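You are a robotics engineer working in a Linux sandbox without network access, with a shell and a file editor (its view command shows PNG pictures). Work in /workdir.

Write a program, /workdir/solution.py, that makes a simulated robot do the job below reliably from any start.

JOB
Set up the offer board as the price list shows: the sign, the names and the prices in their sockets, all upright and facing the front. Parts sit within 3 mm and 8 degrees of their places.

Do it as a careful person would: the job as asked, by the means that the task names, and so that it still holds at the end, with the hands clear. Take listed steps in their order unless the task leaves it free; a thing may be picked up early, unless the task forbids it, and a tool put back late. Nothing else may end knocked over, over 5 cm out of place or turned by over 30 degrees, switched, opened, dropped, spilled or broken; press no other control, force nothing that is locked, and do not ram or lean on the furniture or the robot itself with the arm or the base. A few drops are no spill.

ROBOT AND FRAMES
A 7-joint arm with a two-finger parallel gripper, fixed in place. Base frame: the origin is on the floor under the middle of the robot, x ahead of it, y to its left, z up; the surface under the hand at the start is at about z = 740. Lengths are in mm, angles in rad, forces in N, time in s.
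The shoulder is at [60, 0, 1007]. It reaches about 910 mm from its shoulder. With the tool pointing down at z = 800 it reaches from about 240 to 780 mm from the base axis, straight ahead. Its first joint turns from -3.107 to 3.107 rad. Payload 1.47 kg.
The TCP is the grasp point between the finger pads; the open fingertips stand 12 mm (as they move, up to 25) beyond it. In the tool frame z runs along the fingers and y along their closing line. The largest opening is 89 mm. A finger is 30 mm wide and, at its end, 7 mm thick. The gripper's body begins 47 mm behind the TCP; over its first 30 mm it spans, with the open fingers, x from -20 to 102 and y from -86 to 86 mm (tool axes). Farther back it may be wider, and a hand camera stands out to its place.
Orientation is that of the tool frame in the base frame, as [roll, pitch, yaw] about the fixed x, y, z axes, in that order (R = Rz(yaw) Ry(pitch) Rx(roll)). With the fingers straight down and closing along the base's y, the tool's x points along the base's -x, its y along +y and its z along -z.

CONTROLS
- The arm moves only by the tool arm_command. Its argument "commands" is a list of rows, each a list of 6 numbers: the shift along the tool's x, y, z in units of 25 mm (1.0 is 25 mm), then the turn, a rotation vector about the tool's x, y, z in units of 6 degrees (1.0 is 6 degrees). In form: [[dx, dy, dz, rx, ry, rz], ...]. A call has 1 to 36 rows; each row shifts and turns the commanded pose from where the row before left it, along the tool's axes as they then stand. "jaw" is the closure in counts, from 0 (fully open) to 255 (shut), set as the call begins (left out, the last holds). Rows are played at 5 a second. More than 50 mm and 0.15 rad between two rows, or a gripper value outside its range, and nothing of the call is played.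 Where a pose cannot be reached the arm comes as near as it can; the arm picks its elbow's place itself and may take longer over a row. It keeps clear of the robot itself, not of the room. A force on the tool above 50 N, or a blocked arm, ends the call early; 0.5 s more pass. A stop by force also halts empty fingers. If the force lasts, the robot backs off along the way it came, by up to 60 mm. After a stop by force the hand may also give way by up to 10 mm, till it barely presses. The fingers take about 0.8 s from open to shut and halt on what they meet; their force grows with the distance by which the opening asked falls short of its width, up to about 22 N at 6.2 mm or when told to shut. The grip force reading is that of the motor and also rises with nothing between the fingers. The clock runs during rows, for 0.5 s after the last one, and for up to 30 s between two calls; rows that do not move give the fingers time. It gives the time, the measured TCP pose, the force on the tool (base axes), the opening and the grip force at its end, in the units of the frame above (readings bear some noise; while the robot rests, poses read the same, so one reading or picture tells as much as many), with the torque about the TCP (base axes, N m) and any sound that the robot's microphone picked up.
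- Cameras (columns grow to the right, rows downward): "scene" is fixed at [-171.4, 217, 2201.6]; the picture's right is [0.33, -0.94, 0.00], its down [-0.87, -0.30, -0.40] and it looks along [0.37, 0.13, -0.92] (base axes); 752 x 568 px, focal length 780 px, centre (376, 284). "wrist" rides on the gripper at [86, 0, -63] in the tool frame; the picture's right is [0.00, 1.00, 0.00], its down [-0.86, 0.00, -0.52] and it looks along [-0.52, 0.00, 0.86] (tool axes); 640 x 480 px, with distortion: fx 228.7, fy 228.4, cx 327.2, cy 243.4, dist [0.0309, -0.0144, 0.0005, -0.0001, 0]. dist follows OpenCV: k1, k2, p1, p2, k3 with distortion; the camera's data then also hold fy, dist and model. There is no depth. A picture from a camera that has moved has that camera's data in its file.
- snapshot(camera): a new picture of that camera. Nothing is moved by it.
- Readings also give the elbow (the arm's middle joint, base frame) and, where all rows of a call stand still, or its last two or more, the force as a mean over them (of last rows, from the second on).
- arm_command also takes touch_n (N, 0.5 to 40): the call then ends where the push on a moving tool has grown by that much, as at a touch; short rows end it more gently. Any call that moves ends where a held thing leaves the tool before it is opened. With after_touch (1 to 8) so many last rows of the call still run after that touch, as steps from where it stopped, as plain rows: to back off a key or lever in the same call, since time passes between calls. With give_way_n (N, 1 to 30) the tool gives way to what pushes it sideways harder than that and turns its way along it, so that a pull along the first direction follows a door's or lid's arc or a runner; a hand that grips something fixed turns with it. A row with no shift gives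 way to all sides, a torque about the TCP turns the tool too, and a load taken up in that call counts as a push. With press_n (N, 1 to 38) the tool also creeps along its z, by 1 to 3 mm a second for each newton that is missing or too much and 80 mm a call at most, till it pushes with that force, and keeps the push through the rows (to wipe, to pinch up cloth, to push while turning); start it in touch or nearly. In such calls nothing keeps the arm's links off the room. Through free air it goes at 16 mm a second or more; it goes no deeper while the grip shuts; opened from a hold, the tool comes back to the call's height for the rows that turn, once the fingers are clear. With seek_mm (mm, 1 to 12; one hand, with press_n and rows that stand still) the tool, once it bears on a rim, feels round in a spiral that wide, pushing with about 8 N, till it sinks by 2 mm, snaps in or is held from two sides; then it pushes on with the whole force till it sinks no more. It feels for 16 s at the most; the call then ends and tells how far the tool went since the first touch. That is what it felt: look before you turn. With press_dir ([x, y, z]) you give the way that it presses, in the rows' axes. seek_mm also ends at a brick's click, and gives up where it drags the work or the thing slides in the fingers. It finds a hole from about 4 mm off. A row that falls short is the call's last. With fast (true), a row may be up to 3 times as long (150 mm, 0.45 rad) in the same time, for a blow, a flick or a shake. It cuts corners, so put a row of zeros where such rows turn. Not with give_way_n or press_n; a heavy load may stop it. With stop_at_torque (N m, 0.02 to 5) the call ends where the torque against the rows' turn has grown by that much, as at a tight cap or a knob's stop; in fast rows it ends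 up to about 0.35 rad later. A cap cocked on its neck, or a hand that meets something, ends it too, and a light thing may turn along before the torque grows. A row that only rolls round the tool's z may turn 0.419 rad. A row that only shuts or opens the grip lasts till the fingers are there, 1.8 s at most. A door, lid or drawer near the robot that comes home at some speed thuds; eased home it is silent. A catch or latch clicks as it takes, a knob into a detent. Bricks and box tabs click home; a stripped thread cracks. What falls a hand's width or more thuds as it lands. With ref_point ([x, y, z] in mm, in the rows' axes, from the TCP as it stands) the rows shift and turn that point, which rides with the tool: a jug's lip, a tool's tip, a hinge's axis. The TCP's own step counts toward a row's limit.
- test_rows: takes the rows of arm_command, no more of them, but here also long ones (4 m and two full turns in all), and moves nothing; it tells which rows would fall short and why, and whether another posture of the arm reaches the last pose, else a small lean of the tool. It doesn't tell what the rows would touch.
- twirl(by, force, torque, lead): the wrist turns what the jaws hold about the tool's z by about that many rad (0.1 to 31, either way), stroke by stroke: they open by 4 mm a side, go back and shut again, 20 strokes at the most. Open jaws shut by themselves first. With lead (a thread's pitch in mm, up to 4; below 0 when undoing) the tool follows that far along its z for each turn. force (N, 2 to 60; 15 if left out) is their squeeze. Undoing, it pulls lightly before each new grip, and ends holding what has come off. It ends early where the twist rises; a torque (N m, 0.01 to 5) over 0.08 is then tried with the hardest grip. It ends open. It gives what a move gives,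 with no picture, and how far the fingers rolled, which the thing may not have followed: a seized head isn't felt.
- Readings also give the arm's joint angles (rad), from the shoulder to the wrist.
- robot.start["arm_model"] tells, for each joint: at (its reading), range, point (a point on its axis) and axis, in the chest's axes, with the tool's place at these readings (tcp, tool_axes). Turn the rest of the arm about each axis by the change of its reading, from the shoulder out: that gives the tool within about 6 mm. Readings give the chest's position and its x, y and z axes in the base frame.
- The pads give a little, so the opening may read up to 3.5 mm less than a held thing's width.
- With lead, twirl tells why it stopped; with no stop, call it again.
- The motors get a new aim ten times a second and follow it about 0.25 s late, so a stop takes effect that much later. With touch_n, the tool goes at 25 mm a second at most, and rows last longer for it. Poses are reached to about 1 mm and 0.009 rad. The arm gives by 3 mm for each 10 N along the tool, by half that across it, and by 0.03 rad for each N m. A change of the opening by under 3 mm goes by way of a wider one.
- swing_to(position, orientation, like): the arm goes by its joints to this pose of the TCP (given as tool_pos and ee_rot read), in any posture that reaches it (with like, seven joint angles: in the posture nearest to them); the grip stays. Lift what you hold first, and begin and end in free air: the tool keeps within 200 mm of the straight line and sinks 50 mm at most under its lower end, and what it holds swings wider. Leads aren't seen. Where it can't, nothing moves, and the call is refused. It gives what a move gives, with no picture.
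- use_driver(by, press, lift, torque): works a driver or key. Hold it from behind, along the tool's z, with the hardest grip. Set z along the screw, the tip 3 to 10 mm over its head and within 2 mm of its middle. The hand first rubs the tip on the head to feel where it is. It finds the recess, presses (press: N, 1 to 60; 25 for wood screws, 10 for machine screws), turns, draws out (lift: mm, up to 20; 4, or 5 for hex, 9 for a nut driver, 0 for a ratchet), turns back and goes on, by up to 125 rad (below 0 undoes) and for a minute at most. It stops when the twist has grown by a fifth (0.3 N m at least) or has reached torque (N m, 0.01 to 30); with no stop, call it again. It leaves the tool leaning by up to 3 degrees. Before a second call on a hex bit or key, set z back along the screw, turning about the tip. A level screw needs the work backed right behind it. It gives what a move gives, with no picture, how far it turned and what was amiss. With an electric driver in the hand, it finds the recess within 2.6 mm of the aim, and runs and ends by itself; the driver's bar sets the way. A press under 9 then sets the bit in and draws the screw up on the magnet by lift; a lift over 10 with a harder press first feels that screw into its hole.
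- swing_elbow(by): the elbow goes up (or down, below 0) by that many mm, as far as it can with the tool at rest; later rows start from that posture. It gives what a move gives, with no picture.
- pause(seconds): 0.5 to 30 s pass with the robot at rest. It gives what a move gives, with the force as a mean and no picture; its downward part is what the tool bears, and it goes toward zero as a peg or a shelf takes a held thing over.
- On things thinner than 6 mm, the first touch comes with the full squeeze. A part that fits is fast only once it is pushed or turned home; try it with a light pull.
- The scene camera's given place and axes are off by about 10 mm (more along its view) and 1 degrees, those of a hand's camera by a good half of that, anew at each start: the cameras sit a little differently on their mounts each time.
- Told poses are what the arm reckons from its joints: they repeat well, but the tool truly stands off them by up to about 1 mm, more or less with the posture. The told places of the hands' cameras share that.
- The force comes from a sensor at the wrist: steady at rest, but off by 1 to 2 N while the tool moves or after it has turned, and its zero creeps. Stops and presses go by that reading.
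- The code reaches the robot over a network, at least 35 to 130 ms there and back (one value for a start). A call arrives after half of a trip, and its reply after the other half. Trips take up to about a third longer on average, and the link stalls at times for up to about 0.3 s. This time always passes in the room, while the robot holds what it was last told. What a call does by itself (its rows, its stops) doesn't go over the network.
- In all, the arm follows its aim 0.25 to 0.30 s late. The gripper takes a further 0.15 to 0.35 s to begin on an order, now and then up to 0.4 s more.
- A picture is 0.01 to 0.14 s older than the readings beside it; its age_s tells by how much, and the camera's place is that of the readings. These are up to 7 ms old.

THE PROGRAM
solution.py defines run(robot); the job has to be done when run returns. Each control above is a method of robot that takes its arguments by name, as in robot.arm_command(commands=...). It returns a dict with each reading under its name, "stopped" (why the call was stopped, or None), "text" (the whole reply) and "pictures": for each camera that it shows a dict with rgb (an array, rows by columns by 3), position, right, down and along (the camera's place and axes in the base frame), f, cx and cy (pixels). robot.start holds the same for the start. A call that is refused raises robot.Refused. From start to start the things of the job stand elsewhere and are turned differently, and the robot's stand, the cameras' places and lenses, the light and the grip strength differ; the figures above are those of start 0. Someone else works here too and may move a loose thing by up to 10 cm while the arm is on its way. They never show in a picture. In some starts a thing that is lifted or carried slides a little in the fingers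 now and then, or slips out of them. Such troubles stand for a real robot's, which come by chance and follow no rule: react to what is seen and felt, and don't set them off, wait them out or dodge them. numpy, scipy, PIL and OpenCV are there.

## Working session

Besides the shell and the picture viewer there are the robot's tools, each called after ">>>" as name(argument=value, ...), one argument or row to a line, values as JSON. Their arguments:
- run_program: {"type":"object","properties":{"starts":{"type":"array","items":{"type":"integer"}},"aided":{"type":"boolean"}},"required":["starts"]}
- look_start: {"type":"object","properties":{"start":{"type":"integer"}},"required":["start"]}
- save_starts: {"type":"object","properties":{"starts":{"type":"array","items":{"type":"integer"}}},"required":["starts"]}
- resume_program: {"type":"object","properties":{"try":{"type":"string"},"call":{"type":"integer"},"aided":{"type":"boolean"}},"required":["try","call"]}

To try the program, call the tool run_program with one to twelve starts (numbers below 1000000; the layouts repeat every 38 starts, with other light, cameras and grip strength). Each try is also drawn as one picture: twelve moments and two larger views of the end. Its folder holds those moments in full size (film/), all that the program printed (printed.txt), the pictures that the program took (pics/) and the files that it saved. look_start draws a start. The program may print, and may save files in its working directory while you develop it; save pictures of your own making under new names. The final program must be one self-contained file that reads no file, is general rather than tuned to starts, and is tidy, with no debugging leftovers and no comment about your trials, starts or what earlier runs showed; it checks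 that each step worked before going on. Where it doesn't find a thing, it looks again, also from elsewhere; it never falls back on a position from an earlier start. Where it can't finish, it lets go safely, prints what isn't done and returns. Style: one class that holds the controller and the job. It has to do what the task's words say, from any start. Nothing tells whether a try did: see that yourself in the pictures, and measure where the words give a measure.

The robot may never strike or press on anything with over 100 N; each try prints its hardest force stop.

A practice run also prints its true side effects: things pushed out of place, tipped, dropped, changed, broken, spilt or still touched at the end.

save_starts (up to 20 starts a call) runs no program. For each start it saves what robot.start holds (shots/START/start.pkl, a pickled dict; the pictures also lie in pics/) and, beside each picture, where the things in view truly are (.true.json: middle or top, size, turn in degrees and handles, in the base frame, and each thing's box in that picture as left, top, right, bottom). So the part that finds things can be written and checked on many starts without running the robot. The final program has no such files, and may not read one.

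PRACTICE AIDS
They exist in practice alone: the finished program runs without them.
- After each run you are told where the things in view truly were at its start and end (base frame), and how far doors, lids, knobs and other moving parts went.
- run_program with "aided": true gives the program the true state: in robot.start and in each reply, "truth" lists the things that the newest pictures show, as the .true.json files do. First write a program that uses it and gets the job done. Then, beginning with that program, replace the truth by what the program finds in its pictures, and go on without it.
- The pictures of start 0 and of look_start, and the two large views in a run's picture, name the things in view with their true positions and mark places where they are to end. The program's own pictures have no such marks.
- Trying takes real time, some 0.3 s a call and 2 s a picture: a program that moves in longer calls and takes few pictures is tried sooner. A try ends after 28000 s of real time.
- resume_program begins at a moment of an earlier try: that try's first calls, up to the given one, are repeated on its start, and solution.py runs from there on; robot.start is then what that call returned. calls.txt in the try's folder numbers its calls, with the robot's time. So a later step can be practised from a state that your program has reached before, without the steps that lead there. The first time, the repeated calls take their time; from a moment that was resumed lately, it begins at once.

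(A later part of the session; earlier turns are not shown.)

```bash
cd /workdir
python ver.py 039; grep -h "^calibrate" runs/039_*/log.txt; grep -n -A14 "MISHAP" runs/039_start947825/log.txt | cut -c1-150 | head -40
```

```text
039_start2037 ok [1.1 1. ] {'MISHAP': 1, 'probed': 8, 'examine': 8, 'move [': 15}
039_start2098 ok [1.5 0. ] {'probed': 3, 'pinpoint': 1, 'examine': 3, 'board searched': 1, 'move [': 14}
039_start2150 ok [1.5 1. ] {'examine': 10, 'move [': 17}
039_start2154 ok [1.3 1. ] {'MISHAP': 1, 'probed': 3, 'pinpoint': 1, 'examine': 8, 'move [': 17}
039_start2179 ok [1.4 1. ] {'probed': 1, 'pinpoint': 1, 'examine': 4, 'move [': 15}
039_start2190 ok [1.2 0. ] {'MISHAP': 1, 'pinpoint': 1, 'examine': 4, 'move [': 13}
039_start2197 ok [0.9 1. ] {'probed': 2, 'examine': 7, 'move [': 14}
039_start734466 ok [1.4 0. ] {'probed': 5, 'examine': 6, 'move [': 14}
039_start932284 ok [1.2 1. ] {'probed': 7, 'pinpoint': 1, 'examine': 5, 'board searched': 1, 'move [': 13}
039_start947825 ok [1.4 0. ] {'MISHAP': 1, 'probed': 4, 'examine': 16, 'move [': 16}
calibrate 6 0.11 [ 5.6 -3.3 15.7 -6.3  0.3 -3.1]
calibrate 6 0.13 [  7.1  -1.8   4.  -10.1   5.5   0.8]
calibrate 6 0.11 [-3.9  0.5  2.6  1.1  1.8 11. ]
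calibrate 6 0.11 [-0.9 -2.6  5.5 -3.4  2.2 -1.4]
calibrate 6 0.13 [ 0.1 -3.8  0.6  2.2  1.4  0.6]
calibrate 6 0.13 [ -0.9  -3.4  -4.4   9.    1.2 -12.9]
calibrate 6 0.12 [-1.5 -1.1 21.8 -3.6 -5.7 -0.5]
calibrate 6 0.19 [ 2.5  3.6 -0.3  6.2  3.5 -2.2]
calibrate 6 0.12 [ 0.8  2.8  0.8  4.3  3.6 14.5]
calibrate 6 0.16 [ -2.8   1.4 -21.4  -8.  -14.2  -0.5]
78:MISHAP the part slipped out of the fingers [443 25 936|yaw 90 up -0.00 0.00 -1.00] 
79--- picture 23 call 98 t 170.7
80-  board 0.96 303 [-0.7  0.  -0.3 -0.1 -0.1  0.1]
81-  new digit None [426 -139 752|yaw 73 up -0.00 1.00 0.00] 1.85 407
82-examine digit [426 -139 752|yaw 73 up -0.00 1.00 0.00] 1
83--- picture 24 call 101 t 175.3
84-  board 0.96 56 [-1.4 -2.  -1.3 -0.   0.1  0.2]
85-examine digit [513 -434 757|yaw -101 up -0.00 0.00 1.00] 1
86--- picture 25 call 104 t 179.8
87-examine digit [426 -140 753|yaw 72 up -0.00 1.00 -0.00] 2
88--- picture 26 call 107 t 185.7
89-examine digit [425 -139 752|yaw 73 up -0.00 1.00 -0.00] 3
90--- picture 27 call 110 t 190.9
91-  board 0.94 96 [-2.1 -1.6 -1.3 -0.1 -0.2  0.3]
92-examine digit [426 -140 752|yaw 72 up -0.00 1.00 -0.00] 4
```

```bash
cd /workdir && for r in 028_start932284 028_start734466; do echo $r; python - $r <<'E'
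import sys,re
L=[l.split() for l in open(f'/workdir/runs/{sys.argv[1]}/calls.txt')]
run=0;out=[]
for i,l in enumerate(L):
    if l[3]=='arm_command': run+=1
    else:
        if run>=10: out.append((int(l[0])-run,int(l[0]),l[1]))
        run=0
print(out)
E
ls runs/$r/pics | grep -c wrist.png; done; sed -n 1,3p runs/028_start932284/calls.txt; cat runs/028_start932284/printed.txt
```

```text
028_start932284
[(247, 257, '455.6'), (338, 352, '608.0')]
73
028_start734466
[(315, 332, '600.6'), (344, 364, '649.6')]
74
1 1.2 s arm_command
2 4.2 s swing_to
3 4.3 s snapshot
'5': the part does not go into its socket
The offer board is set up.
```

```bash
cd /workdir && ls && ls src && wc -l src/*
```

```text
ba0.py
build.py
chk.py
cl.py
dev.py
e_.py
ed.py
ends.txt
ends2.txt
exp1.py
exp2.py
exp3.py
exp4.py
exp5.py
geo.py
job.py
kin.py
lg.sh
mkcache.py
mkglyph.py
mont.py
mosaic.py
off.py
pics
pv.py
runs
shots
solution.py
src
start0
sv.py
t1.py
t10.py
t10b.py
t11.py
t12.py
t13.py
t14.py
t2.py
t20.py
t21.py
t22.py
t23.py
t24.py
t25.py
t26.py
t27.py
t28.py
t29.py
t3.py
t30.py
t31.py
t32.py
t33.py
t34.py
t35.py
t36.py
t37.py
t38.py
t39.py
t4.py
t40.py
t41.py
t42.py
t43.py
t44.py
t45.py
t46.py
t47.py
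t48.py
t49.py
t5.py
t50.py
t51.py
t52.py
t53.py
t54.py
t55.py
t56.py
t57.py
t58.py
t59.py
t5b.py
t6.py
t7.py
t8.py
t9.py
t9b.py
tmp
truths.py
unused.py
ver.py
vu.py
00_head.py
02_glyphs.py
10_geo.py
20_img.py
22_board.py
24_parts.py
26_furn.py
30_grips.py
40_job.py
    63 src/00_head.py
    28 src/02_glyphs.py
   146 src/10_geo.py
   185 src/20_img.py
    66 src/22_board.py
   170 src/24_parts.py
    89 src/26_furn.py
    39 src/30_grips.py
  1214 src/40_job.py
  2000 total
[132760, 144462, 233065, 113122, 358164, 731434, 45191, 116506, 212759, 683119] [26, 24, 11, 34, 14, 10, 9, 36, 35, 31]
[752483, 169268, 947825, 187862, 192476, 114623, 932284, 187303, 674398, 734466] [7, 16, 29, 28, 6, 15, 30, 1, 12, 2]
[243732, 860527, 300963, 840868, 579546, 101100, 111801, 674371, 697926, 766487] [0, 17, 3, 4, 8, 20, 5, 23, 18, 27]
[529361, 698857, 791103, 94577, 506154, 20010, 62801, 779545] [21, 37, 19, 33, 32, 22, 25, 13]
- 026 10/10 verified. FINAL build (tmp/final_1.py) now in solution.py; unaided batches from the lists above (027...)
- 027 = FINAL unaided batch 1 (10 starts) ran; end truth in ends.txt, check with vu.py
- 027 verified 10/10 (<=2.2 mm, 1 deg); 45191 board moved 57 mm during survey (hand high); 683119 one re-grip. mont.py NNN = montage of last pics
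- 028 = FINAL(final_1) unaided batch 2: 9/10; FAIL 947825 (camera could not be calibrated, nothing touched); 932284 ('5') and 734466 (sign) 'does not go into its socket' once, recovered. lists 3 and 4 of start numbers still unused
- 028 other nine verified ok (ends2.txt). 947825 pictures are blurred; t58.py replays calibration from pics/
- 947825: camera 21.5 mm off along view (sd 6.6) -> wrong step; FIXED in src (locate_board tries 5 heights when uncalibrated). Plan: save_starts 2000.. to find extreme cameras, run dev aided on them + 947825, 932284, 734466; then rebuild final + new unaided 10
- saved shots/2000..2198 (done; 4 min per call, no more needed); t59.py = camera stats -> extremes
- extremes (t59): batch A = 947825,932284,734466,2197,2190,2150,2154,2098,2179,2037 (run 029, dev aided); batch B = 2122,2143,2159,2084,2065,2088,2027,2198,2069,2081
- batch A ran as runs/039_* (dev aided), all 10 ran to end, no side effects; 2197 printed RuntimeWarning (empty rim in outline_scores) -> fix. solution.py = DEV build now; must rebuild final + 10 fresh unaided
```

```bash
cd /workdir && cat src/24_parts.py
```

```text
def new_part(kind, frame):
    """What is known of a part. It is propped if it does not rest flat on the table or in a tray."""
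    return Record(kind=kind, pose=frame, label=None, votes=np.zeros((4, len(LABELS[kind]))), score=0.0, distance=np.inf,
                  looks=0, propped=False, stuck=False, socket=None)


def part_edge_table(half):
    """Rows of (point, direction, normals of the two faces that meet there)."""
    rows = []
    for axis, first, second in itertools.product(range(3), (-1, 1), (-1, 1)):
        along, normals = np.eye(3)[axis], np.eye(3)[[axis - 1, axis - 2]] * [[first], [second]]
        for place in np.linspace(-1, 1, int(np.sqrt(half[axis]) * 1.4) + 1) * (half[axis] - 2.5):
            rows.append([along * place + normals.sum(0) * (half - ROUNDING), along, *normals])
    return np.array(rows)


PART_EDGES = {kind: part_edge_table(half) for kind, half in HALF.items()}
PLAIN_CHANNELS = {"digit": (0, 2), "name": (0, 1, 2), "sign": (0, 1, 2)}


def part_edges(view, frame, kind, hiders):
    """A part's edges in sight. The white top of a name is brighter than all round it."""
    points, along, normals = PART_EDGES[kind][:, 0], PART_EDGES[kind][:, 1], PART_EDGES[kind][:, 2:]
    eye, world = view.pose[:3, 3], apply(frame, points)
    facing = np.einsum("nij,nj->ni", normals, unit((eye - world) @ frame[:3, :3]))
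    keep = (facing.max(1) > 0.03) & in_sight(view, world) & ~screened(world + 6 * unit(eye - world), eye, hiders, 1.5)
    rise = normals @ frame[2, :3]
    on_top = (rise.max(1) > 0.9) & (kind == "name")
    outward = np.where(on_top[:, None], normals[np.arange(len(points)), rise.argmin(1)], normals.sum(1))
    return placed_edges(frame, points, along, outward, -1 * on_top, keep)


def outline_scores(view, image, kind, axes, middles):
    """How well a part fits the image at each of some nearby middles: its colour (first channel) should
    end at its outline, and its top should be brighter (second channel) than all round it."""
    points, along, normals = (PART_EDGES[kind][:, k] @ axes.T for k in (0, 1, slice(2, 4)))
    way = view.pose[:3, 3] - middles.mean(0)
    facing = np.einsum("nij,nj->ni", normals, way - points)
    rim, top = facing[:, 0] * facing[:, 1] < 0, normals[..., 2].max(1) > normals[..., 2].max() - 0.01
    across = unit(np.cross(along, way - points)) * max(2.0, np.linalg.norm(way) / 130)
    outward = np.where(top[:, None], normals.sum(1) * (1, 1, 0), normals.sum(1))
    across *= np.sign(np.sum(across * outward, 1))[:, None]
    inside, outside = (sample(image, project(view, middles[:, None] + (points + side * across)[rim | top])) for side in (-1, 1))
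    rim, top = rim[rim | top], top[rim | top]
    colour = (inside[:, rim, 0].mean(1) + inside[:, top, 0].mean(1)) / 2 - outside[:, rim, 0].mean(1)
    return 0.6 * colour + np.clip(inside - outside, -0.4, 0.4)[:, top, 1].mean(1)


def search_part(view, image, kind, pixels, ground):
    """The likeliest pose for each way of resting, of a part whose middle shows at one of the pixels."""
    found = []
    for rest in (UPRIGHT, FLAT, ON_END):
        height = ground + abs(rest[2]) @ HALF[kind]
        cells = np.unique(np.round(on_level(view, pixels, height)[:, :2] / 3), axis=0) * 3
        middles = np.c_[cells, np.full(len(cells), height)][::1 + len(cells) // 600]
        step = 120 / (abs(rest[0]) @ HALF[kind]) ** 0.9
        turns = turn(Z, np.arange(0, 180, step)) @ rest
        scores = np.array([outline_scores(view, image, kind, axes, middles) for axes in turns])
        i, j = np.unravel_index(scores.argmax(), scores.shape)
        found.append(pose(middles[j], turns[i]))
    return found


def silhouette_scores(frames, kind, views, images):
    """For poses of a part, the images' sum over its silhouettes, as a share of their usual area."""
    half, total = HALF[kind], 0
    counts = np.ceil(np.sqrt(half) * 1.1).astype(int)
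    for view, image in zip(views, images):
        way = np.einsum("nij,ni->nj", frames[:, :3, :3], unit(view.pose[:3, 3] - frames[:, :3, 3]))
        for axis in range(3):
            face = grid(*([1] if k == axis else (np.arange(n) + 0.5) * 2 / n - 1 for k, n in enumerate(counts))) * half
            points = frames[:, None, :3, 3] + (face * np.sign(way)[:, None]) @ np.swapaxes(frames[:, :3, :3], 1, 2)
            total = total + sample(image, project(view, points)).mean(1) * abs(way[:, axis]) / half[axis]
    return total / (len(views) * np.sum(0.5 / half))


def search_silhouettes(kind, views, images, middle):
    """Poses near a point, turned any way, whose silhouettes best fill the images' positive parts."""
    chance = np.random.default_rng(0)
    spread = 8 + HALF[kind][0] / 5
    frames = pose(middle + chance.normal(0, spread, (20000, 3)), Rotation.from_quat(chance.normal(size=(20000, 4))).as_matrix())
    frames = frames[np.argsort(-silhouette_scores(frames, kind, views, images))[:60]]
    levers = np.sqrt(np.sum(HALF[kind] ** 2) - HALF[kind] ** 2)
    for size in np.geomspace(5, 0.8, 10):
        steps = chance.normal(0, size, (60 * 60, 6)) * (np.arange(60 * 60) % 60 > 0)[:, None]
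        tries = np.repeat(frames, 60, 0) @ pose(steps[:, :3], Rotation.from_rotvec(1.5 * steps[:, 3:] / levers).as_matrix())
        scores = silhouette_scores(tries, kind, views, images).reshape(60, 60)
        frames = tries[np.arange(60) * 60 + scores.argmax(1)]
    found = []
    for frame in frames[np.argsort(-scores.max(1))]:
        if all(differences(frame @ np.array(FLIPS), other).min() > 8 for other in found):
            found.append(frame)
    return found[:12]


def face_points(face, half_width, half_height, spacing=0.5):
    """A table of points on a face, laid out as it is read."""
    columns, rows = (np.arange(spacing / 2 - half, half, spacing) for half in (half_width, half_height))
    return apply(face, np.stack(np.meshgrid(columns, -rows, [0.0]), -1)[:, :, 0])


@functools.lru_cache(None)
def artwork(label, layout, half_width, half_height):
    """The print of a face at two cells to the mm."""
    rows, columns, packed = GLYPHS[label]
    bits = np.unpackbits(np.frombuffer(base64.b85decode(packed), np.uint8))[:rows * columns].reshape(rows, columns)
    width, height, rise, bar = layout
    x, y, _ = np.moveaxis(face_points(np.eye(4), half_width, half_height), 2, 0)
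    scale = max(columns / width, rows / height)
    art = sample(bits, np.dstack([x * scale + (columns - 1) / 2, (rise - y) * scale + (rows - 1) / 2]))
    if bar:
        art[(abs(x) < bar[0] / 2) & (abs(y - bar[2]) < bar[1] / 2)] = bar[3]
    return art


def ink(view, points, kind):
    """How much print there is at a table of points on one face."""
    red, green, _ = np.moveaxis(sample(view.rgb, project(view, points), cv2.INTER_CUBIC) + 4, 2, 0)
    if kind == "name":
        green = green / cv2.GaussianBlur(np.percentile(green, 85, axis=0)[None], (0, 0), 10)
        return 1 - green / np.percentile(green, 85, axis=1)[:, None]
    return green / red if kind == "sign" else 1 - green / red


def fineness(view, face):
    """Pixels per mm of a face's width and of its height, or below 0 if it is turned away."""
    middle, right, up = project(view, apply(face, [(0, 0, 0), X, Y]))
    right, up = right - middle, up - middle
    return (right[1] * up[0] - right[0] * up[1]) / (np.linalg.norm([up, right], axis=1) + 1e-9)


def read_face(view, face, half_width, half_height, kind, place, hiders=()):
    """For each label of the kind, the evidence that the face bears it rather than nothing."""
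    layout, votes = LAYOUTS.get((kind, place)), np.zeros(len(LABELS[kind]))
    fine, corners = fineness(view, face), apply(face, grid((-0.8, 0, 0.8), (-0.8, 0, 0.8), [1]) * (half_width, half_height, 2))
    if layout is None or not in_sight(view, corners).all() or screened(corners, view.pose[:3, 3], hiders).any():
        return votes
    weight = ramp(fine[1] * layout[1], 4, 11) * ramp(fine[0], 0.15, 0.35)
    if weight == 0:
        return votes
    border = 4 if kind != "digit" or place == "list" else 2
    seen = ink(view, face_points(face, half_width, half_height)[border:-border, border:-border], kind)
    seen = cv2.GaussianBlur(np.float32(seen), (0, 0), 0.8)
    for index, label in enumerate(LABELS[kind]):
        blur = np.hypot(1.5 / fine, 0.8)
        art = cv2.GaussianBlur(artwork(label, layout, half_width, half_height), (0, 0), sigmaX=blur[0], sigmaY=blur[1])
        shared = cv2.matchTemplate(art, seen, cv2.TM_CCOEFF).max() / seen.size
        spread = art[border:-border, border:-border].var()
        gain = np.clip(shared / spread, 0.12, 1.2)
        misfit = max(seen.var() - 2 * gain * shared + gain ** 2 * spread, 0)
        votes[index] = weight * np.log((seen.var() + 4e-4) / (misfit + 4e-4))
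    return votes


def read_part(view, frame, kind, hiders):
    """The evidence for each label (columns) and for each way that the part may be flipped (rows)."""
    x, y, z = HALF[kind]
    return np.array([read_face(view, frame @ flip @ pose(z * Z), x, y, kind, "top", hiders) +
                     read_face(view, frame @ flip @ pose(-y * Y, FLAT), x, PRINTED, kind, "front", hiders) for flip in FLIPS])


def held_edges(view, frame, kind, fingers):
    """The edges of a part in the fingers."""
    points, along, normals = PART_EDGES[kind][:, 0], PART_EDGES[kind][:, 1], PART_EDGES[kind][:, 2:]
    eye, world = view.pose[:3, 3], apply(frame, points)
    facing = np.einsum("nij,nj->ni", normals, unit((eye - world) @ frame[:3, :3]))
    keep = (facing.max(1) > 0.03) & in_sight(view, world) & ~screened(world, eye, fingers)
    return placed_edges(frame, points, along, normals.sum(1), np.zeros(len(points)), keep)
```

```bash
cd /workdir && cat runs/039_start2197/printed.txt | head -30; grep -n "search_part\|outline_scores" src/*.py
```

```text
solution.py:535: RuntimeWarning: Mean of empty slice.
  colour = (inside[:, rim, 0].mean(1) + inside[:, top, 0].mean(1)) / 2 - outside[:, rim, 0].mean(1)
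numpy/_core/_methods.py:136: RuntimeWarning: invalid value encountered in divide
  ret = um.true_divide(
The offer board is set up.
cpu 45 s, robot 612 s, 67 pictures
src/24_parts.py:35:def outline_scores(view, image, kind, axes, middles):
src/24_parts.py:51:def search_part(view, image, kind, pixels, ground):
src/24_parts.py:60:        scores = np.array([outline_scores(view, image, kind, axes, middles) for axes in turns])
src/40_job.py:413:        return levelled(frame), support + outline_scores(view, view.image, kind, frame[:3, :3], frame[None, :3, 3])[0], support
src/40_job.py:515:                starts = search_part(view, view.image, kind, np.r_[pixels, spread], self.ground(middle))
```

```bash
cd /workdir && sed -n 1,420p src/40_job.py
```

```text
# ---------------------------------------------------------------- the controller and the job

class OfferBoardJob:
    def __init__(self, robot):
        self.robot = robot
        self.reading = robot.start
        self.opening = OPEN
        self.held = None
        self.mount, self.calibrated, self.wood = np.eye(4), False, None
        self.table_z = TABLE_Z
        self.board = self.stand = self.basket = None
        self.trays, self.parts, self.views = [], [], []
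        self.strays, self.misses, self.last_seen = [], [], {}
        self.wanted = [None] * len(SOCKETS)

    # ------------------------------------------------------------ the arm

    @property
    def tool(self):
        return pose(self.reading["tool_pos"], Rotation.from_euler("xyz", self.reading["ee_rot"]).as_matrix())

    def forward(self, angles):
        """For rows of joint angles: the tool's pose, and a point on each joint's axis with that axis."""
        model, chest = self.robot.start["arm_model"], np.array(self.robot.start["chest position"])
        axes, shift, points, ways = np.tile(np.eye(3), (len(angles), 1, 1)), 0, [], []
        for point, way, change in zip(model["point"] + chest, unit(np.array(model["axis"])), (angles - model["at"]).T):
            points.append(axes @ point + shift)
            ways.append(axes @ way)
            axes = Rotation.from_rotvec(ways[-1] * change[:, None]).as_matrix() @ axes
            shift = points[-1] - axes @ point
        tool_axes_at_start = Rotation.from_matrix(np.array(model["tool_axes"]).T).as_matrix()
        return pose(axes @ (model["tcp"] + chest) + shift, axes @ tool_axes_at_start), np.stack(points, 1), np.stack(ways, 1)

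    def inverse(self, tools):
        """Joint angles with the elbow up for poses of the tool, and whether they reach those with room to spare."""
        azimuth = np.radians(heading(tools[:, :3, 3] - 200 * tools[:, :3, 2] - SHOULDER))
        angles, free = np.tile([0, 0.3, 0, 1.7, 0, 1.1, 0], (len(tools), 1)), [0, 1, 3, 4, 5, 6]
        angles[:, 0], angles[:, 6] = azimuth, azimuth - np.radians(heading(tools[:, :3, 1]) + 90)
        for _ in range(25):
            reached, points, ways = self.forward(angles)
            error = np.c_[(tools - reached)[:, :3, 3] / 300,
                          Rotation.from_matrix(tools[:, :3, :3] @ np.swapaxes(reached[:, :3, :3], 1, 2)).as_rotvec()]
            if abs(error).max() < 1e-3:
                break
            slopes = np.concatenate([np.cross(ways, reached[:, None, :3, 3] - points) / 300, ways], 2)[:, free]
            step = np.linalg.solve(slopes @ np.swapaxes(slopes, 1, 2) + 1e-3 * np.eye(6), slopes @ error[..., None])[..., 0]
            angles[:, free] += step / np.maximum(1, abs(step).max(1) / 0.4)[:, None]
        angles[:, 6] = (angles[:, 6] + np.pi) % (2 * np.pi) - np.pi
        low, high = np.array(self.robot.start["arm_model"]["range"]).T
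        within = ((angles > low + 0.1) & (angles < high - 0.1)).all(1) & (angles[:, 3] > STRETCHED) & (angles[:, 3] < FOLDED)
        clear = np.linalg.norm(np.stack([points[:, 5], tools[:, :3, 3]])[..., :2] - MAST, axis=2).min(0) > 190
        return angles, within & clear & (abs(error).max(1) < 3e-3)

    def reachable(self, tools, obstacles):
        """Which poses the arm reaches with its forearm and wrist clear of the obstacles, and the joint angles."""
        angles, good = self.inverse(tools)
        points = self.forward(angles)[1]
        limb = np.stack([(points[:, 3] + points[:, 5]) / 2, points[:, 5], points[:, 6]], 1)
        for frame, half in obstacles:
            good &= box_distance(limb, frame, half).min(1) > 65
        return good, angles

    def carried(self, opening=None):
        """The hand and what it holds, as boxes in the tool's frame. A part may slide down by half its height."""
        if self.held is not None:
            half = HALF[self.held.kind]
            return hand_boxes(self.held.width) + [(shifted(self.held.in_hand, slide * Z), half) for slide in (0, half[2])]
        return hand_boxes(self.opening if opening is None else opening)

    def rows_through(self, waypoints, stride=40.0):
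        rows, here = [], self.tool
        for goal in waypoints:
            step = step_between(here, goal)
            count = int(max(np.linalg.norm(step[:3]) / stride, np.linalg.norm(step[3:]) / 0.14)) + 1
            poses = [nudged(here, step * k / count) for k in range(count + 1)]
            rows += [(step_between(a, b) / np.repeat((25, np.radians(6)), 3)).tolist() for a, b in zip(poses, poses[1:])]
            here = goal
        return rows

    def play(self, rows, **options):
        """Plays rows and tells whether a touch ended them. Anything else that stops the arm is a mishap."""
        for first in range(0, len(rows), 36):
            self.reading = self.robot.arm_command(commands=rows[first:first + 36], **options)
            stopped = self.reading["stopped"] or ""
            if self.held is not None and (self.reading["grip_width"] < self.held.width - 6 or "left the tool" in stopped):
                self.strays.append((self.held.kind, self.tool[:3, 3]))
                self.held = None
                raise RuntimeError("the part slipped out of the fingers")
            if stopped and "touch_n" not in options:
                raise RuntimeError(f"the arm was stopped: {stopped}")
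            if stopped:
                return True
        return False

    def move(self, *waypoints, stride=40.0, **options):
        return self.play(self.rows_through(waypoints, stride), **options)

    def set_opening(self, opening):
        if abs(opening - self.opening) > 0.5:
            still = 2 + int(abs(opening - self.reading["grip_width"]) / 25)
            self.opening = opening
            self.play([[0.0] * 6] * still, jaw=int(np.clip(round((OPEN - opening) / 0.347), 0, 255)))

    def route(self, goal, angles):
        """Waypoints to a pose: up, across as low as is safe for what stands about, and down, all within easy reach."""
        start, now = self.tool, np.array(self.reading["joint angles"])
        count = int(max(abs(angles - now).max() / 0.11, apart(start, goal)[0] / 30)) + 2
        path = self.forward(np.linspace(now, angles, count))[0]
        path[:, 2, 3] = np.linspace(start[2, 3], goal[2, 3], count)
        path[0], path[-1] = start, goal
        obstacles, carried = self.obstacles() + self.airspace(), self.carried()
        for _ in range(15):
            low = np.arange(count)
            while len(low):
                low = low[(clearance(path[low], carried, obstacles) < 15) & (path[low, 2, 3] < self.table_z + 480)]
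                path[low, 2, 3] += 10
            heights = path[:, 2, 3]
            path[:, 2, 3] = np.minimum(np.maximum.accumulate(heights), np.maximum.accumulate(heights[::-1])[::-1])
            elbow = self.inverse(path)[0][:, 3]
            outward = 1.0 * (elbow > FOLDED + 0.05) - (elbow < STRETCHED + 0.15)
            if not outward.any():
                break
            path[:, :3, 3] += 12 * outward[:, None] * unit((path[:, :3, 3] - SHOULDER) * (1, 1, 0))
        heights = path[:, 2, 3]
        neighbours = np.maximum(np.r_[heights[1:], 0], np.r_[0, heights[:-1]])
        path[:, 2, 3] = neighbours.clip(heights, heights + 12)
        return path

    def playable(self, rows):
        return "would fall short" not in self.robot.test_rows(commands=rows)

    def travel(self, goal, descend=True):
        """Goes to a pose, or stays above it at a height that is safe for the way there."""
        angles, good = self.inverse(goal[None])
        for attempt in range(3 if good[0] else 0):
            if attempt or (self.held is None and abs(self.reading["joint angles"][2]) > TWISTED):
                self.untangle()
            path = self.route(goal, angles[0])
            end = goal if descend else path[-1]
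            rows = self.rows_through([path[0], *path, path[-1], end, end])
            while rows and self.playable(rows[:36]):
                self.play(rows[:36])
                rows = rows[36:]
            if not rows:
                return
        self.misses.append(goal)
        raise RuntimeError("there is no way to a pose")

    def untangle(self):
        """Brings the arm into an easy posture, high over the table."""
        self.log("UNTANGLE", np.array(self.reading["joint angles"]))  # DEV
        rise = self.rows_through([shifted(self.tool, max(self.table_z + 280 - self.tool[2, 3], 0) * Z)])
        if self.playable(rise):
            self.play(rise)
        for azimuth in np.clip(heading(self.tool[:3, 3] - SHOULDER) + np.array([0, -35, 35]), -45, 65):
            for radius, tilt in ((430, 0), (540, 30), (330, 0)):
                with contextlib.suppress(self.robot.Refused):
                    return self.swing(pose(polar(radius, azimuth, self.table_z + 420), tool_axes(azimuth, tilt)))

    def missed(self, tools):
        """How often each pose has been aimed for in vain since a part was last taken."""
        return sum((differences(tools, miss) < 15 for miss in self.misses), np.zeros(len(tools)))

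    def swing(self, goal):
        low, high = np.array(self.robot.start["arm_model"]["range"]).T
        self.reading = self.robot.swing_to(position=goal[:3, 3].tolist(),
                                           orientation=Rotation.from_matrix(goal[:3, :3]).as_euler("xyz").tolist(),
                                           like=np.clip(self.inverse(goal[None])[0][0], low, high).tolist())
        if self.reading["stopped"]:
            raise RuntimeError(f"the arm was stopped: {self.reading['stopped']}")

    # ------------------------------------------------------------ what stands on the table

    def furniture(self):
        """The board, the price list and the basket, as boxes."""
        boxes = [] if self.board is None else board_boxes(self.board)
        if self.stand is not None:
            boxes += [box(self.stand @ SHEET, (-SHEET_HALF_WIDTH - 3, -3, -12), (SHEET_HALF_WIDTH + 3, SHEET_HEIGHT + 3, 3)),
                      box(self.stand, (-SHEET_HALF_WIDTH, 60, 0), (SHEET_HALF_WIDTH, 190, 100))]
        if self.basket is not None:
            x, y, z = BASKET
            boxes += [box(self.basket, (-x - 2, -y - 2, 0), (x + 2, y + 2, z + 3)),
                      box(self.basket, (25 - x, 25 - y, 0), (x - 25, y - 25, z + 55))]
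        return boxes

    def part_boxes(self, but=None):
        return [(part.pose, HALF[part.kind]) for part in self.parts if part is not but]

    def obstacles(self, but=None):
        boxes = [box(pose(self.table_z * Z), (-1500, -1500, -50), (1500, 1500, 0))] + self.furniture() + self.part_boxes(but)
        boxes += [] if self.board is None else peg_boxes(self.board)
        for tray in self.trays:
            x, y = tray.half
            boxes.append(box(tray.pose, (-x, -y, 0), (x, y, TRAY_FLOOR)))
            for side in (-1, 1):
                boxes += [box(tray.pose, (side * x, -y, 0), (side * (x - 5), y, TRAY_RIM)),
                          box(tray.pose, (-x, side * y, 0), (x, side * (y - 5), TRAY_RIM))]
        return boxes

    def raised(self, but=None):
        """The obstacles that stand up from the table and from the floors of the trays."""
        return [(frame, half) for frame, half in self.obstacles(but)[1:] if half[2] > TRAY_FLOOR / 2]

    def airspace(self):
        """Room that a travelling hand keeps out of, as things may have been moved since they were seen."""
        boxes = [box(pose(self.table_z * Z), (-1500, -1500, 0), (1500, 1500, 48))]
        if self.board is not None:
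            boxes.append(box(self.board, (-BOARD_HALF_WIDTH - 50, -120, 0), (BOARD_HALF_WIDTH + 50, 150, STEPS[3][2])))
        return boxes

    @staticmethod
    def room_for(kind, frames, boxes):
        """The least gap between a part, at one pose or at each of several, and the boxes."""
        return clearance(frames.reshape(-1, 4, 4), [(np.eye(4), HALF[kind])], boxes).reshape(frames.shape[:-2])

    def ground(self, point):
        """The height of the table or the tray at a place."""
        inside = any((abs(apply(np.linalg.inv(tray.pose), point)[:2]) < tray.half).all() for tray in self.trays)
        return self.table_z + TRAY_FLOOR * inside

    def inland(self, points):
        """How far places lie inside the outline of all the known things, and so surely on the table."""
        things = np.concatenate([apply(frame, CORNERS * half) for frame, half in self.obstacles()[1:]])
        hull = cv2.convexHull(things[:, :2].astype(np.float32))
        return np.array([cv2.pointPolygonTest(hull, (float(x), float(y)), True) for x, y, _ in points])

    def socket_pose(self, socket, board=None):
        kind, x, y, top, depth = SOCKETS[socket]
        return (self.board if board is None else board) @ pose((x, y, top - depth + HALF[kind][2]))

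    def entry_pose(self, socket, board=None):
        """How a part goes into its socket: at the end of the arm's reach it leans towards the robot, as the play allows."""
        kind, *_, depth = SOCKETS[socket]
        seat, pivot = self.socket_pose(socket, board), pose((depth / 2 - HALF[kind][2]) * Z)
        way = seat[:3, 3] + 350 * Z - SHOULDER
        lean = np.clip((np.linalg.norm(way) - WRIST_REACH) / 5, 0, 7) * round(unit(way * (1, 1, 0)) @ seat[:3, 1])
        return seat @ pivot @ pose(axes=turn(X, lean)) @ np.linalg.inv(pivot)

    def seated(self, socket):
        return next((part for part in self.parts if part.socket == socket), None)

    # ------------------------------------------------------------ seeing

    def snapshot(self):
        view = make_view(self.robot.snapshot(camera="wrist")["pictures"]["wrist"], self.tool, self.reading["grip_width"])
        self.keep_state()  # DEV
        self.aim_view(view)
        return view

    def aim_view(self, view):
        """Gives the view the camera's calibrated pose and masks the hand."""
        view.pose = view.told @ self.mount
        hand = hand_boxes(view.opening, view.tool)[:10] + [box(view.tool, (-26, -51, -53), (28, 51, -47))]
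        view.valid = view.framed & ~cover(view, hand, 1.5 if self.calibrated else 8)

    def look(self, kinds=("sign", "name", "digit")):
        """Takes a picture and brings the board and the parts up to date with it."""
        view = self.snapshot()
        view.maps = colours(view, wood_tint(view, self.wood))
        view.board = self.track_board(view)
        for kind in kinds:
            self.track_parts(view, kind)
        return view

    def hiders(self, view, but=None):
        held = [] if self.held is None else [(view.tool @ self.held.in_hand, HALF[self.held.kind] + 3)]
        return self.part_boxes(but) + held

    def vantage(self, point, way, distance):
        """A pose from which the camera sees a point from a given side, or None."""
        azimuth = heading(point - SHOULDER)
        axes = np.array([tool_axes(azimuth + yaw, tilt) for yaw in range(-150, 151, 30) for tilt in (-15, 0, 15, 30, 45, 60)])
        tools = pose(point + distance * unit(way) - axes @ CAMERA, axes)
        sight = -unit(way) @ axes
        inward, aside = np.degrees(np.arctan2(-sight[:, 0], sight[:, 2])), np.degrees(np.arcsin(sight[:, 1]))
        obstacles = self.obstacles() + self.airspace()
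        good, angles = self.reachable(tools, obstacles)
        good &= (inward > -2) & (inward < 32) & (abs(aside) < 36) & (clearance(tools, self.carried(OPEN), obstacles) > 15)
        cost = abs(angles - self.reading["joint angles"]).sum(1) + abs(angles[:, 6]) / 2 + np.hypot(inward - 20, aside) / 20
        cost += 5 * self.missed(tools)
        return tools[np.where(good, cost, np.inf).argmin()] if good.any() else None

    def look_at(self, point, way, distance, **options):
        """Looks at a point from a given side, or from higher up and nearer the robot if that cannot be done."""
        homeward = unit((SHOULDER - point) * (1, 1, 0))
        for extra, drawn in ((0, 0), (40, 0), (40, 0.3), (90, 0.3), (90, 0.7), (160, 0.7), (220, 1.5)):
            tool = self.vantage(point, unit(way) + drawn * (homeward + Z), distance + extra)
            if tool is not None:
                self.travel(tool)
                return self.look(**options)
        raise RuntimeError("there is no place to look from")

    def overview(self):
        """A view of the whole board, which is searched for anew if it is not where it was."""
        for aside in (0, 0.5, -0.5):
            view = self.look_at(apply(self.board, (0, -20, 58)), self.board[:3, :3] @ (aside, -0.3, 1), 300 + 200 * abs(aside))
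            if view.board is None:
                view.board = self.locate_board(view)
                self.move_board(self.board if view.board is None else view.board)
            if view.board is not None:
                return view
        raise RuntimeError("the offer board is lost from sight")

    # ------------------------------------------------------------ seeing the board

    def search_board(self, view, middle, reach, yaws):
        light = np.log(cv2.GaussianBlur(view.rgb.max(2), (0, 0), 1.0) + 4.0) - 4
        held = self.hiders(view)[len(self.parts):]
        image = np.dstack([np.ones_like(light), light, light ** 2]) * (view.valid & ~cover(view, held))[..., None]
        filled = {part.socket for part in self.parts}
        return sweep(lambda points: sample(image, project(view, points)), board_pattern(filled), board_score,
                     middle, reach, 5, yaws)

    def fit_board(self, view, start, spread, reaches):
        """Fits the board, with the parts that are seated in it, to a view."""
        hiders = self.hiders(view)[len(self.parts):] + [
            (part.pose if part.socket is None else self.socket_pose(part.socket, start), HALF[part.kind]) for part in self.parts]

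        def edges_of(_, frame):
            groups = [board_edges(view, frame, hiders)] + [
                part_edges(view, self.socket_pose(part.socket, frame), part.kind, hiders + board_boxes(frame))
                for part in self.parts if part.socket is not None]
            return Record(**{key: np.concatenate([vars(group)[key] for group in groups]) for key in vars(groups[0])})

        return fit_pose(start, [view], [shade(view)], edges_of, spread, reaches)

    def locate_board(self, view, near=None):
        """The board's pose in one view, searched for widely, or None. To a camera that is not yet calibrated it may
        seem higher or lower than it is, and one step may then pass for the next."""
        lean, fits = 0.002 if self.calibrated else 0.01, []
        for z in self.table_z + np.array([0] if self.calibrated else [0, -14, 14, -28, 28]):
            if near is None:
                _, x, y, yaw = self.search_board(view, on_level(view, (320, 170), z)[0], 380, range(0, 360, 6))
            else:
                _, x, y, yaw = self.search_board(view, (*near[:2, 3], z), 140, heading(near[:3, 0]) + np.arange(-48, 49, 4))
            _, x, y, yaw = self.search_board(view, (x, y, z), 15, yaw + np.arange(-6, 6.1, 1.5))
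            fits.append(self.fit_board(view, level_pose(x, y, z, yaw), (10, 10, 1 if self.calibrated else 10, lean, lean, 0.1),
                                       (7, 7, 5, 4, 3, 2, 1.5)))
            if fits[-1][1] > 0.85 and fits[-1][2] > 80:
                break
        board, support, count = max(fits, key=lambda fit: fit[1] * (fit[2] > 80))
        return board if support > 0.6 and count > 80 else None

    def track_board(self, view):
        """The board's pose as this view shows it, or None. If it has been moved, the parts in it go along."""
        if len(board_edges(view, self.board, self.hiders(view)).points) < 40:
            return None
        board, support, _ = self.fit_board(view, self.board, (3, 3, 1, 0.002, 0.002, 0.02), (5, 4, 3, 2, 1.5))
        self.log("  board", round(support, 2), _, step_between(self.board, board) * [1, 1, 1, 57, 57, 57])  # DEV
        if support < 0.6:
            board = self.locate_board(view, self.board)
            self.log("  board searched", board if board is None else step_between(self.board, board) * [1, 1, 1, 57, 57, 57])  # DEV
            if board is None:
                return None
        overhead = np.linalg.norm((view.pose - board)[:2, 3]) < 220
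        if overhead or apart(board, self.board)[0] > 8:
            self.move_board(board)
        return board

    def move_board(self, board):
        """Takes the board to be at a new pose, with the parts that are on it."""
        riders = [(part, np.linalg.inv(self.board) @ part.pose) for part in self.parts if self.over_board(part.pose[:3, 3])]
        self.board = level_pose(*board[:2, 3], self.table_z, heading(board[:3, 0]))
        for part, place in riders:
            part.pose = self.board @ place

    def over_board(self, point):
        return (abs(apply(np.linalg.inv(self.board), point)[:2]) < (BOARD_HALF_WIDTH, STEPS[3][1])).all()

    def calibrate(self, sightings):
        """Finds the camera's true place on the hand from (view, pose of the board in it). Tells whether they agree."""
        targets = []
        for view, board in sightings:
            edges = board_edges(view, board, [])
            offset, contrast, slope = match_edges(view, shade(view), edges, 1.5)
            local, seen = (apply(np.linalg.inv(frame), edges.points) for frame in (board, view.pose))
            weight = np.sqrt(edge_weights(offset, contrast, 1.5) * 100 / len(offset))
            targets.append((view.told, local, seen, slope @ view.pose[:3, :3], offset, weight))
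        start = level_pose(*sightings[-1][1][:2, 3], self.table_z, heading(sightings[-1][1][:3, 0]))

        def misfit(values):
            board, errors = nudged(start, np.r_[values[6:9], 0, 0, values[9]]), []
            for told, local, seen, slope, offset, weight in targets:
                moved = apply(np.linalg.inv(told @ nudged(self.mount, values)) @ board, local)
                errors.append((np.sum((moved * seen[:, 2:] / moved[:, 2:] - seen) * slope, 1) - offset) * weight)
            return np.r_[np.concatenate(errors), values[8] * 1.5, values[:6] / (10, 10, 10, 0.01, 0.01, 0.01)]

        fit = least_squares(misfit, np.zeros(10), x_scale="jac")
        self.log("calibrate", len(sightings), np.sqrt(np.mean(fit.fun ** 2)).round(2), fit.x[:6] * [1, 1, 1, 1e3, 1e3, 1e3])  # DEV
        if np.sqrt(np.mean(fit.fun ** 2)) > 0.35:
            return False
        self.mount, self.calibrated = nudged(self.mount, fit.x), True
        self.board = nudged(start, np.r_[fit.x[6:9], 0, 0, fit.x[9]])
        self.table_z = self.board[2, 3]
        return True

    # ------------------------------------------------------------ seeing the parts

    @staticmethod
    def share_in_sight(view, frame, kind, hiders):
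        points = apply(frame, PART_EDGES[kind][:, 0] * 0.8)
        points = points[points[:, 2] >= frame[2, 3]]
        return np.mean(in_sight(view, points) & ~screened(points, view.pose[:3, 3], hiders))

    def fit_part(self, view, kind, start, hiders):
        """Fits a resting part to a view. Gives the pose, a score of nearly 2 at best, and the support of its edges."""
        up = abs(start[2, :3])
        start = shifted(start, (self.ground(start[:3, 3]) + up @ HALF[kind] - start[2, 3]) * Z)
        frame, support, _ = fit_pose(start, [view], [view.plain], lambda _, frame: part_edges(view, frame, kind, hiders),
                                     np.r_[6 - 5.7 * up, 0.003 + 0.2 * up], (4, 3, 2, 2, 1.5))
        return levelled(frame), support + outline_scores(view, view.image, kind, frame[:3, :3], frame[None, :3, 3])[0], support

    def note(self, part, view, frame, score, hiders):
        """Adds a sighting to what is known of a part: its pose, its label and which way round it is."""
        frame = min((frame @ flip for flip in FLIPS), key=lambda other: apart(part.pose, other)[1])
        distance = np.linalg.norm((frame - view.pose)[:3, 3])
        moved = apart(part.pose, frame)[0] > 5
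        if moved or distance < 1.3 * part.distance:
```

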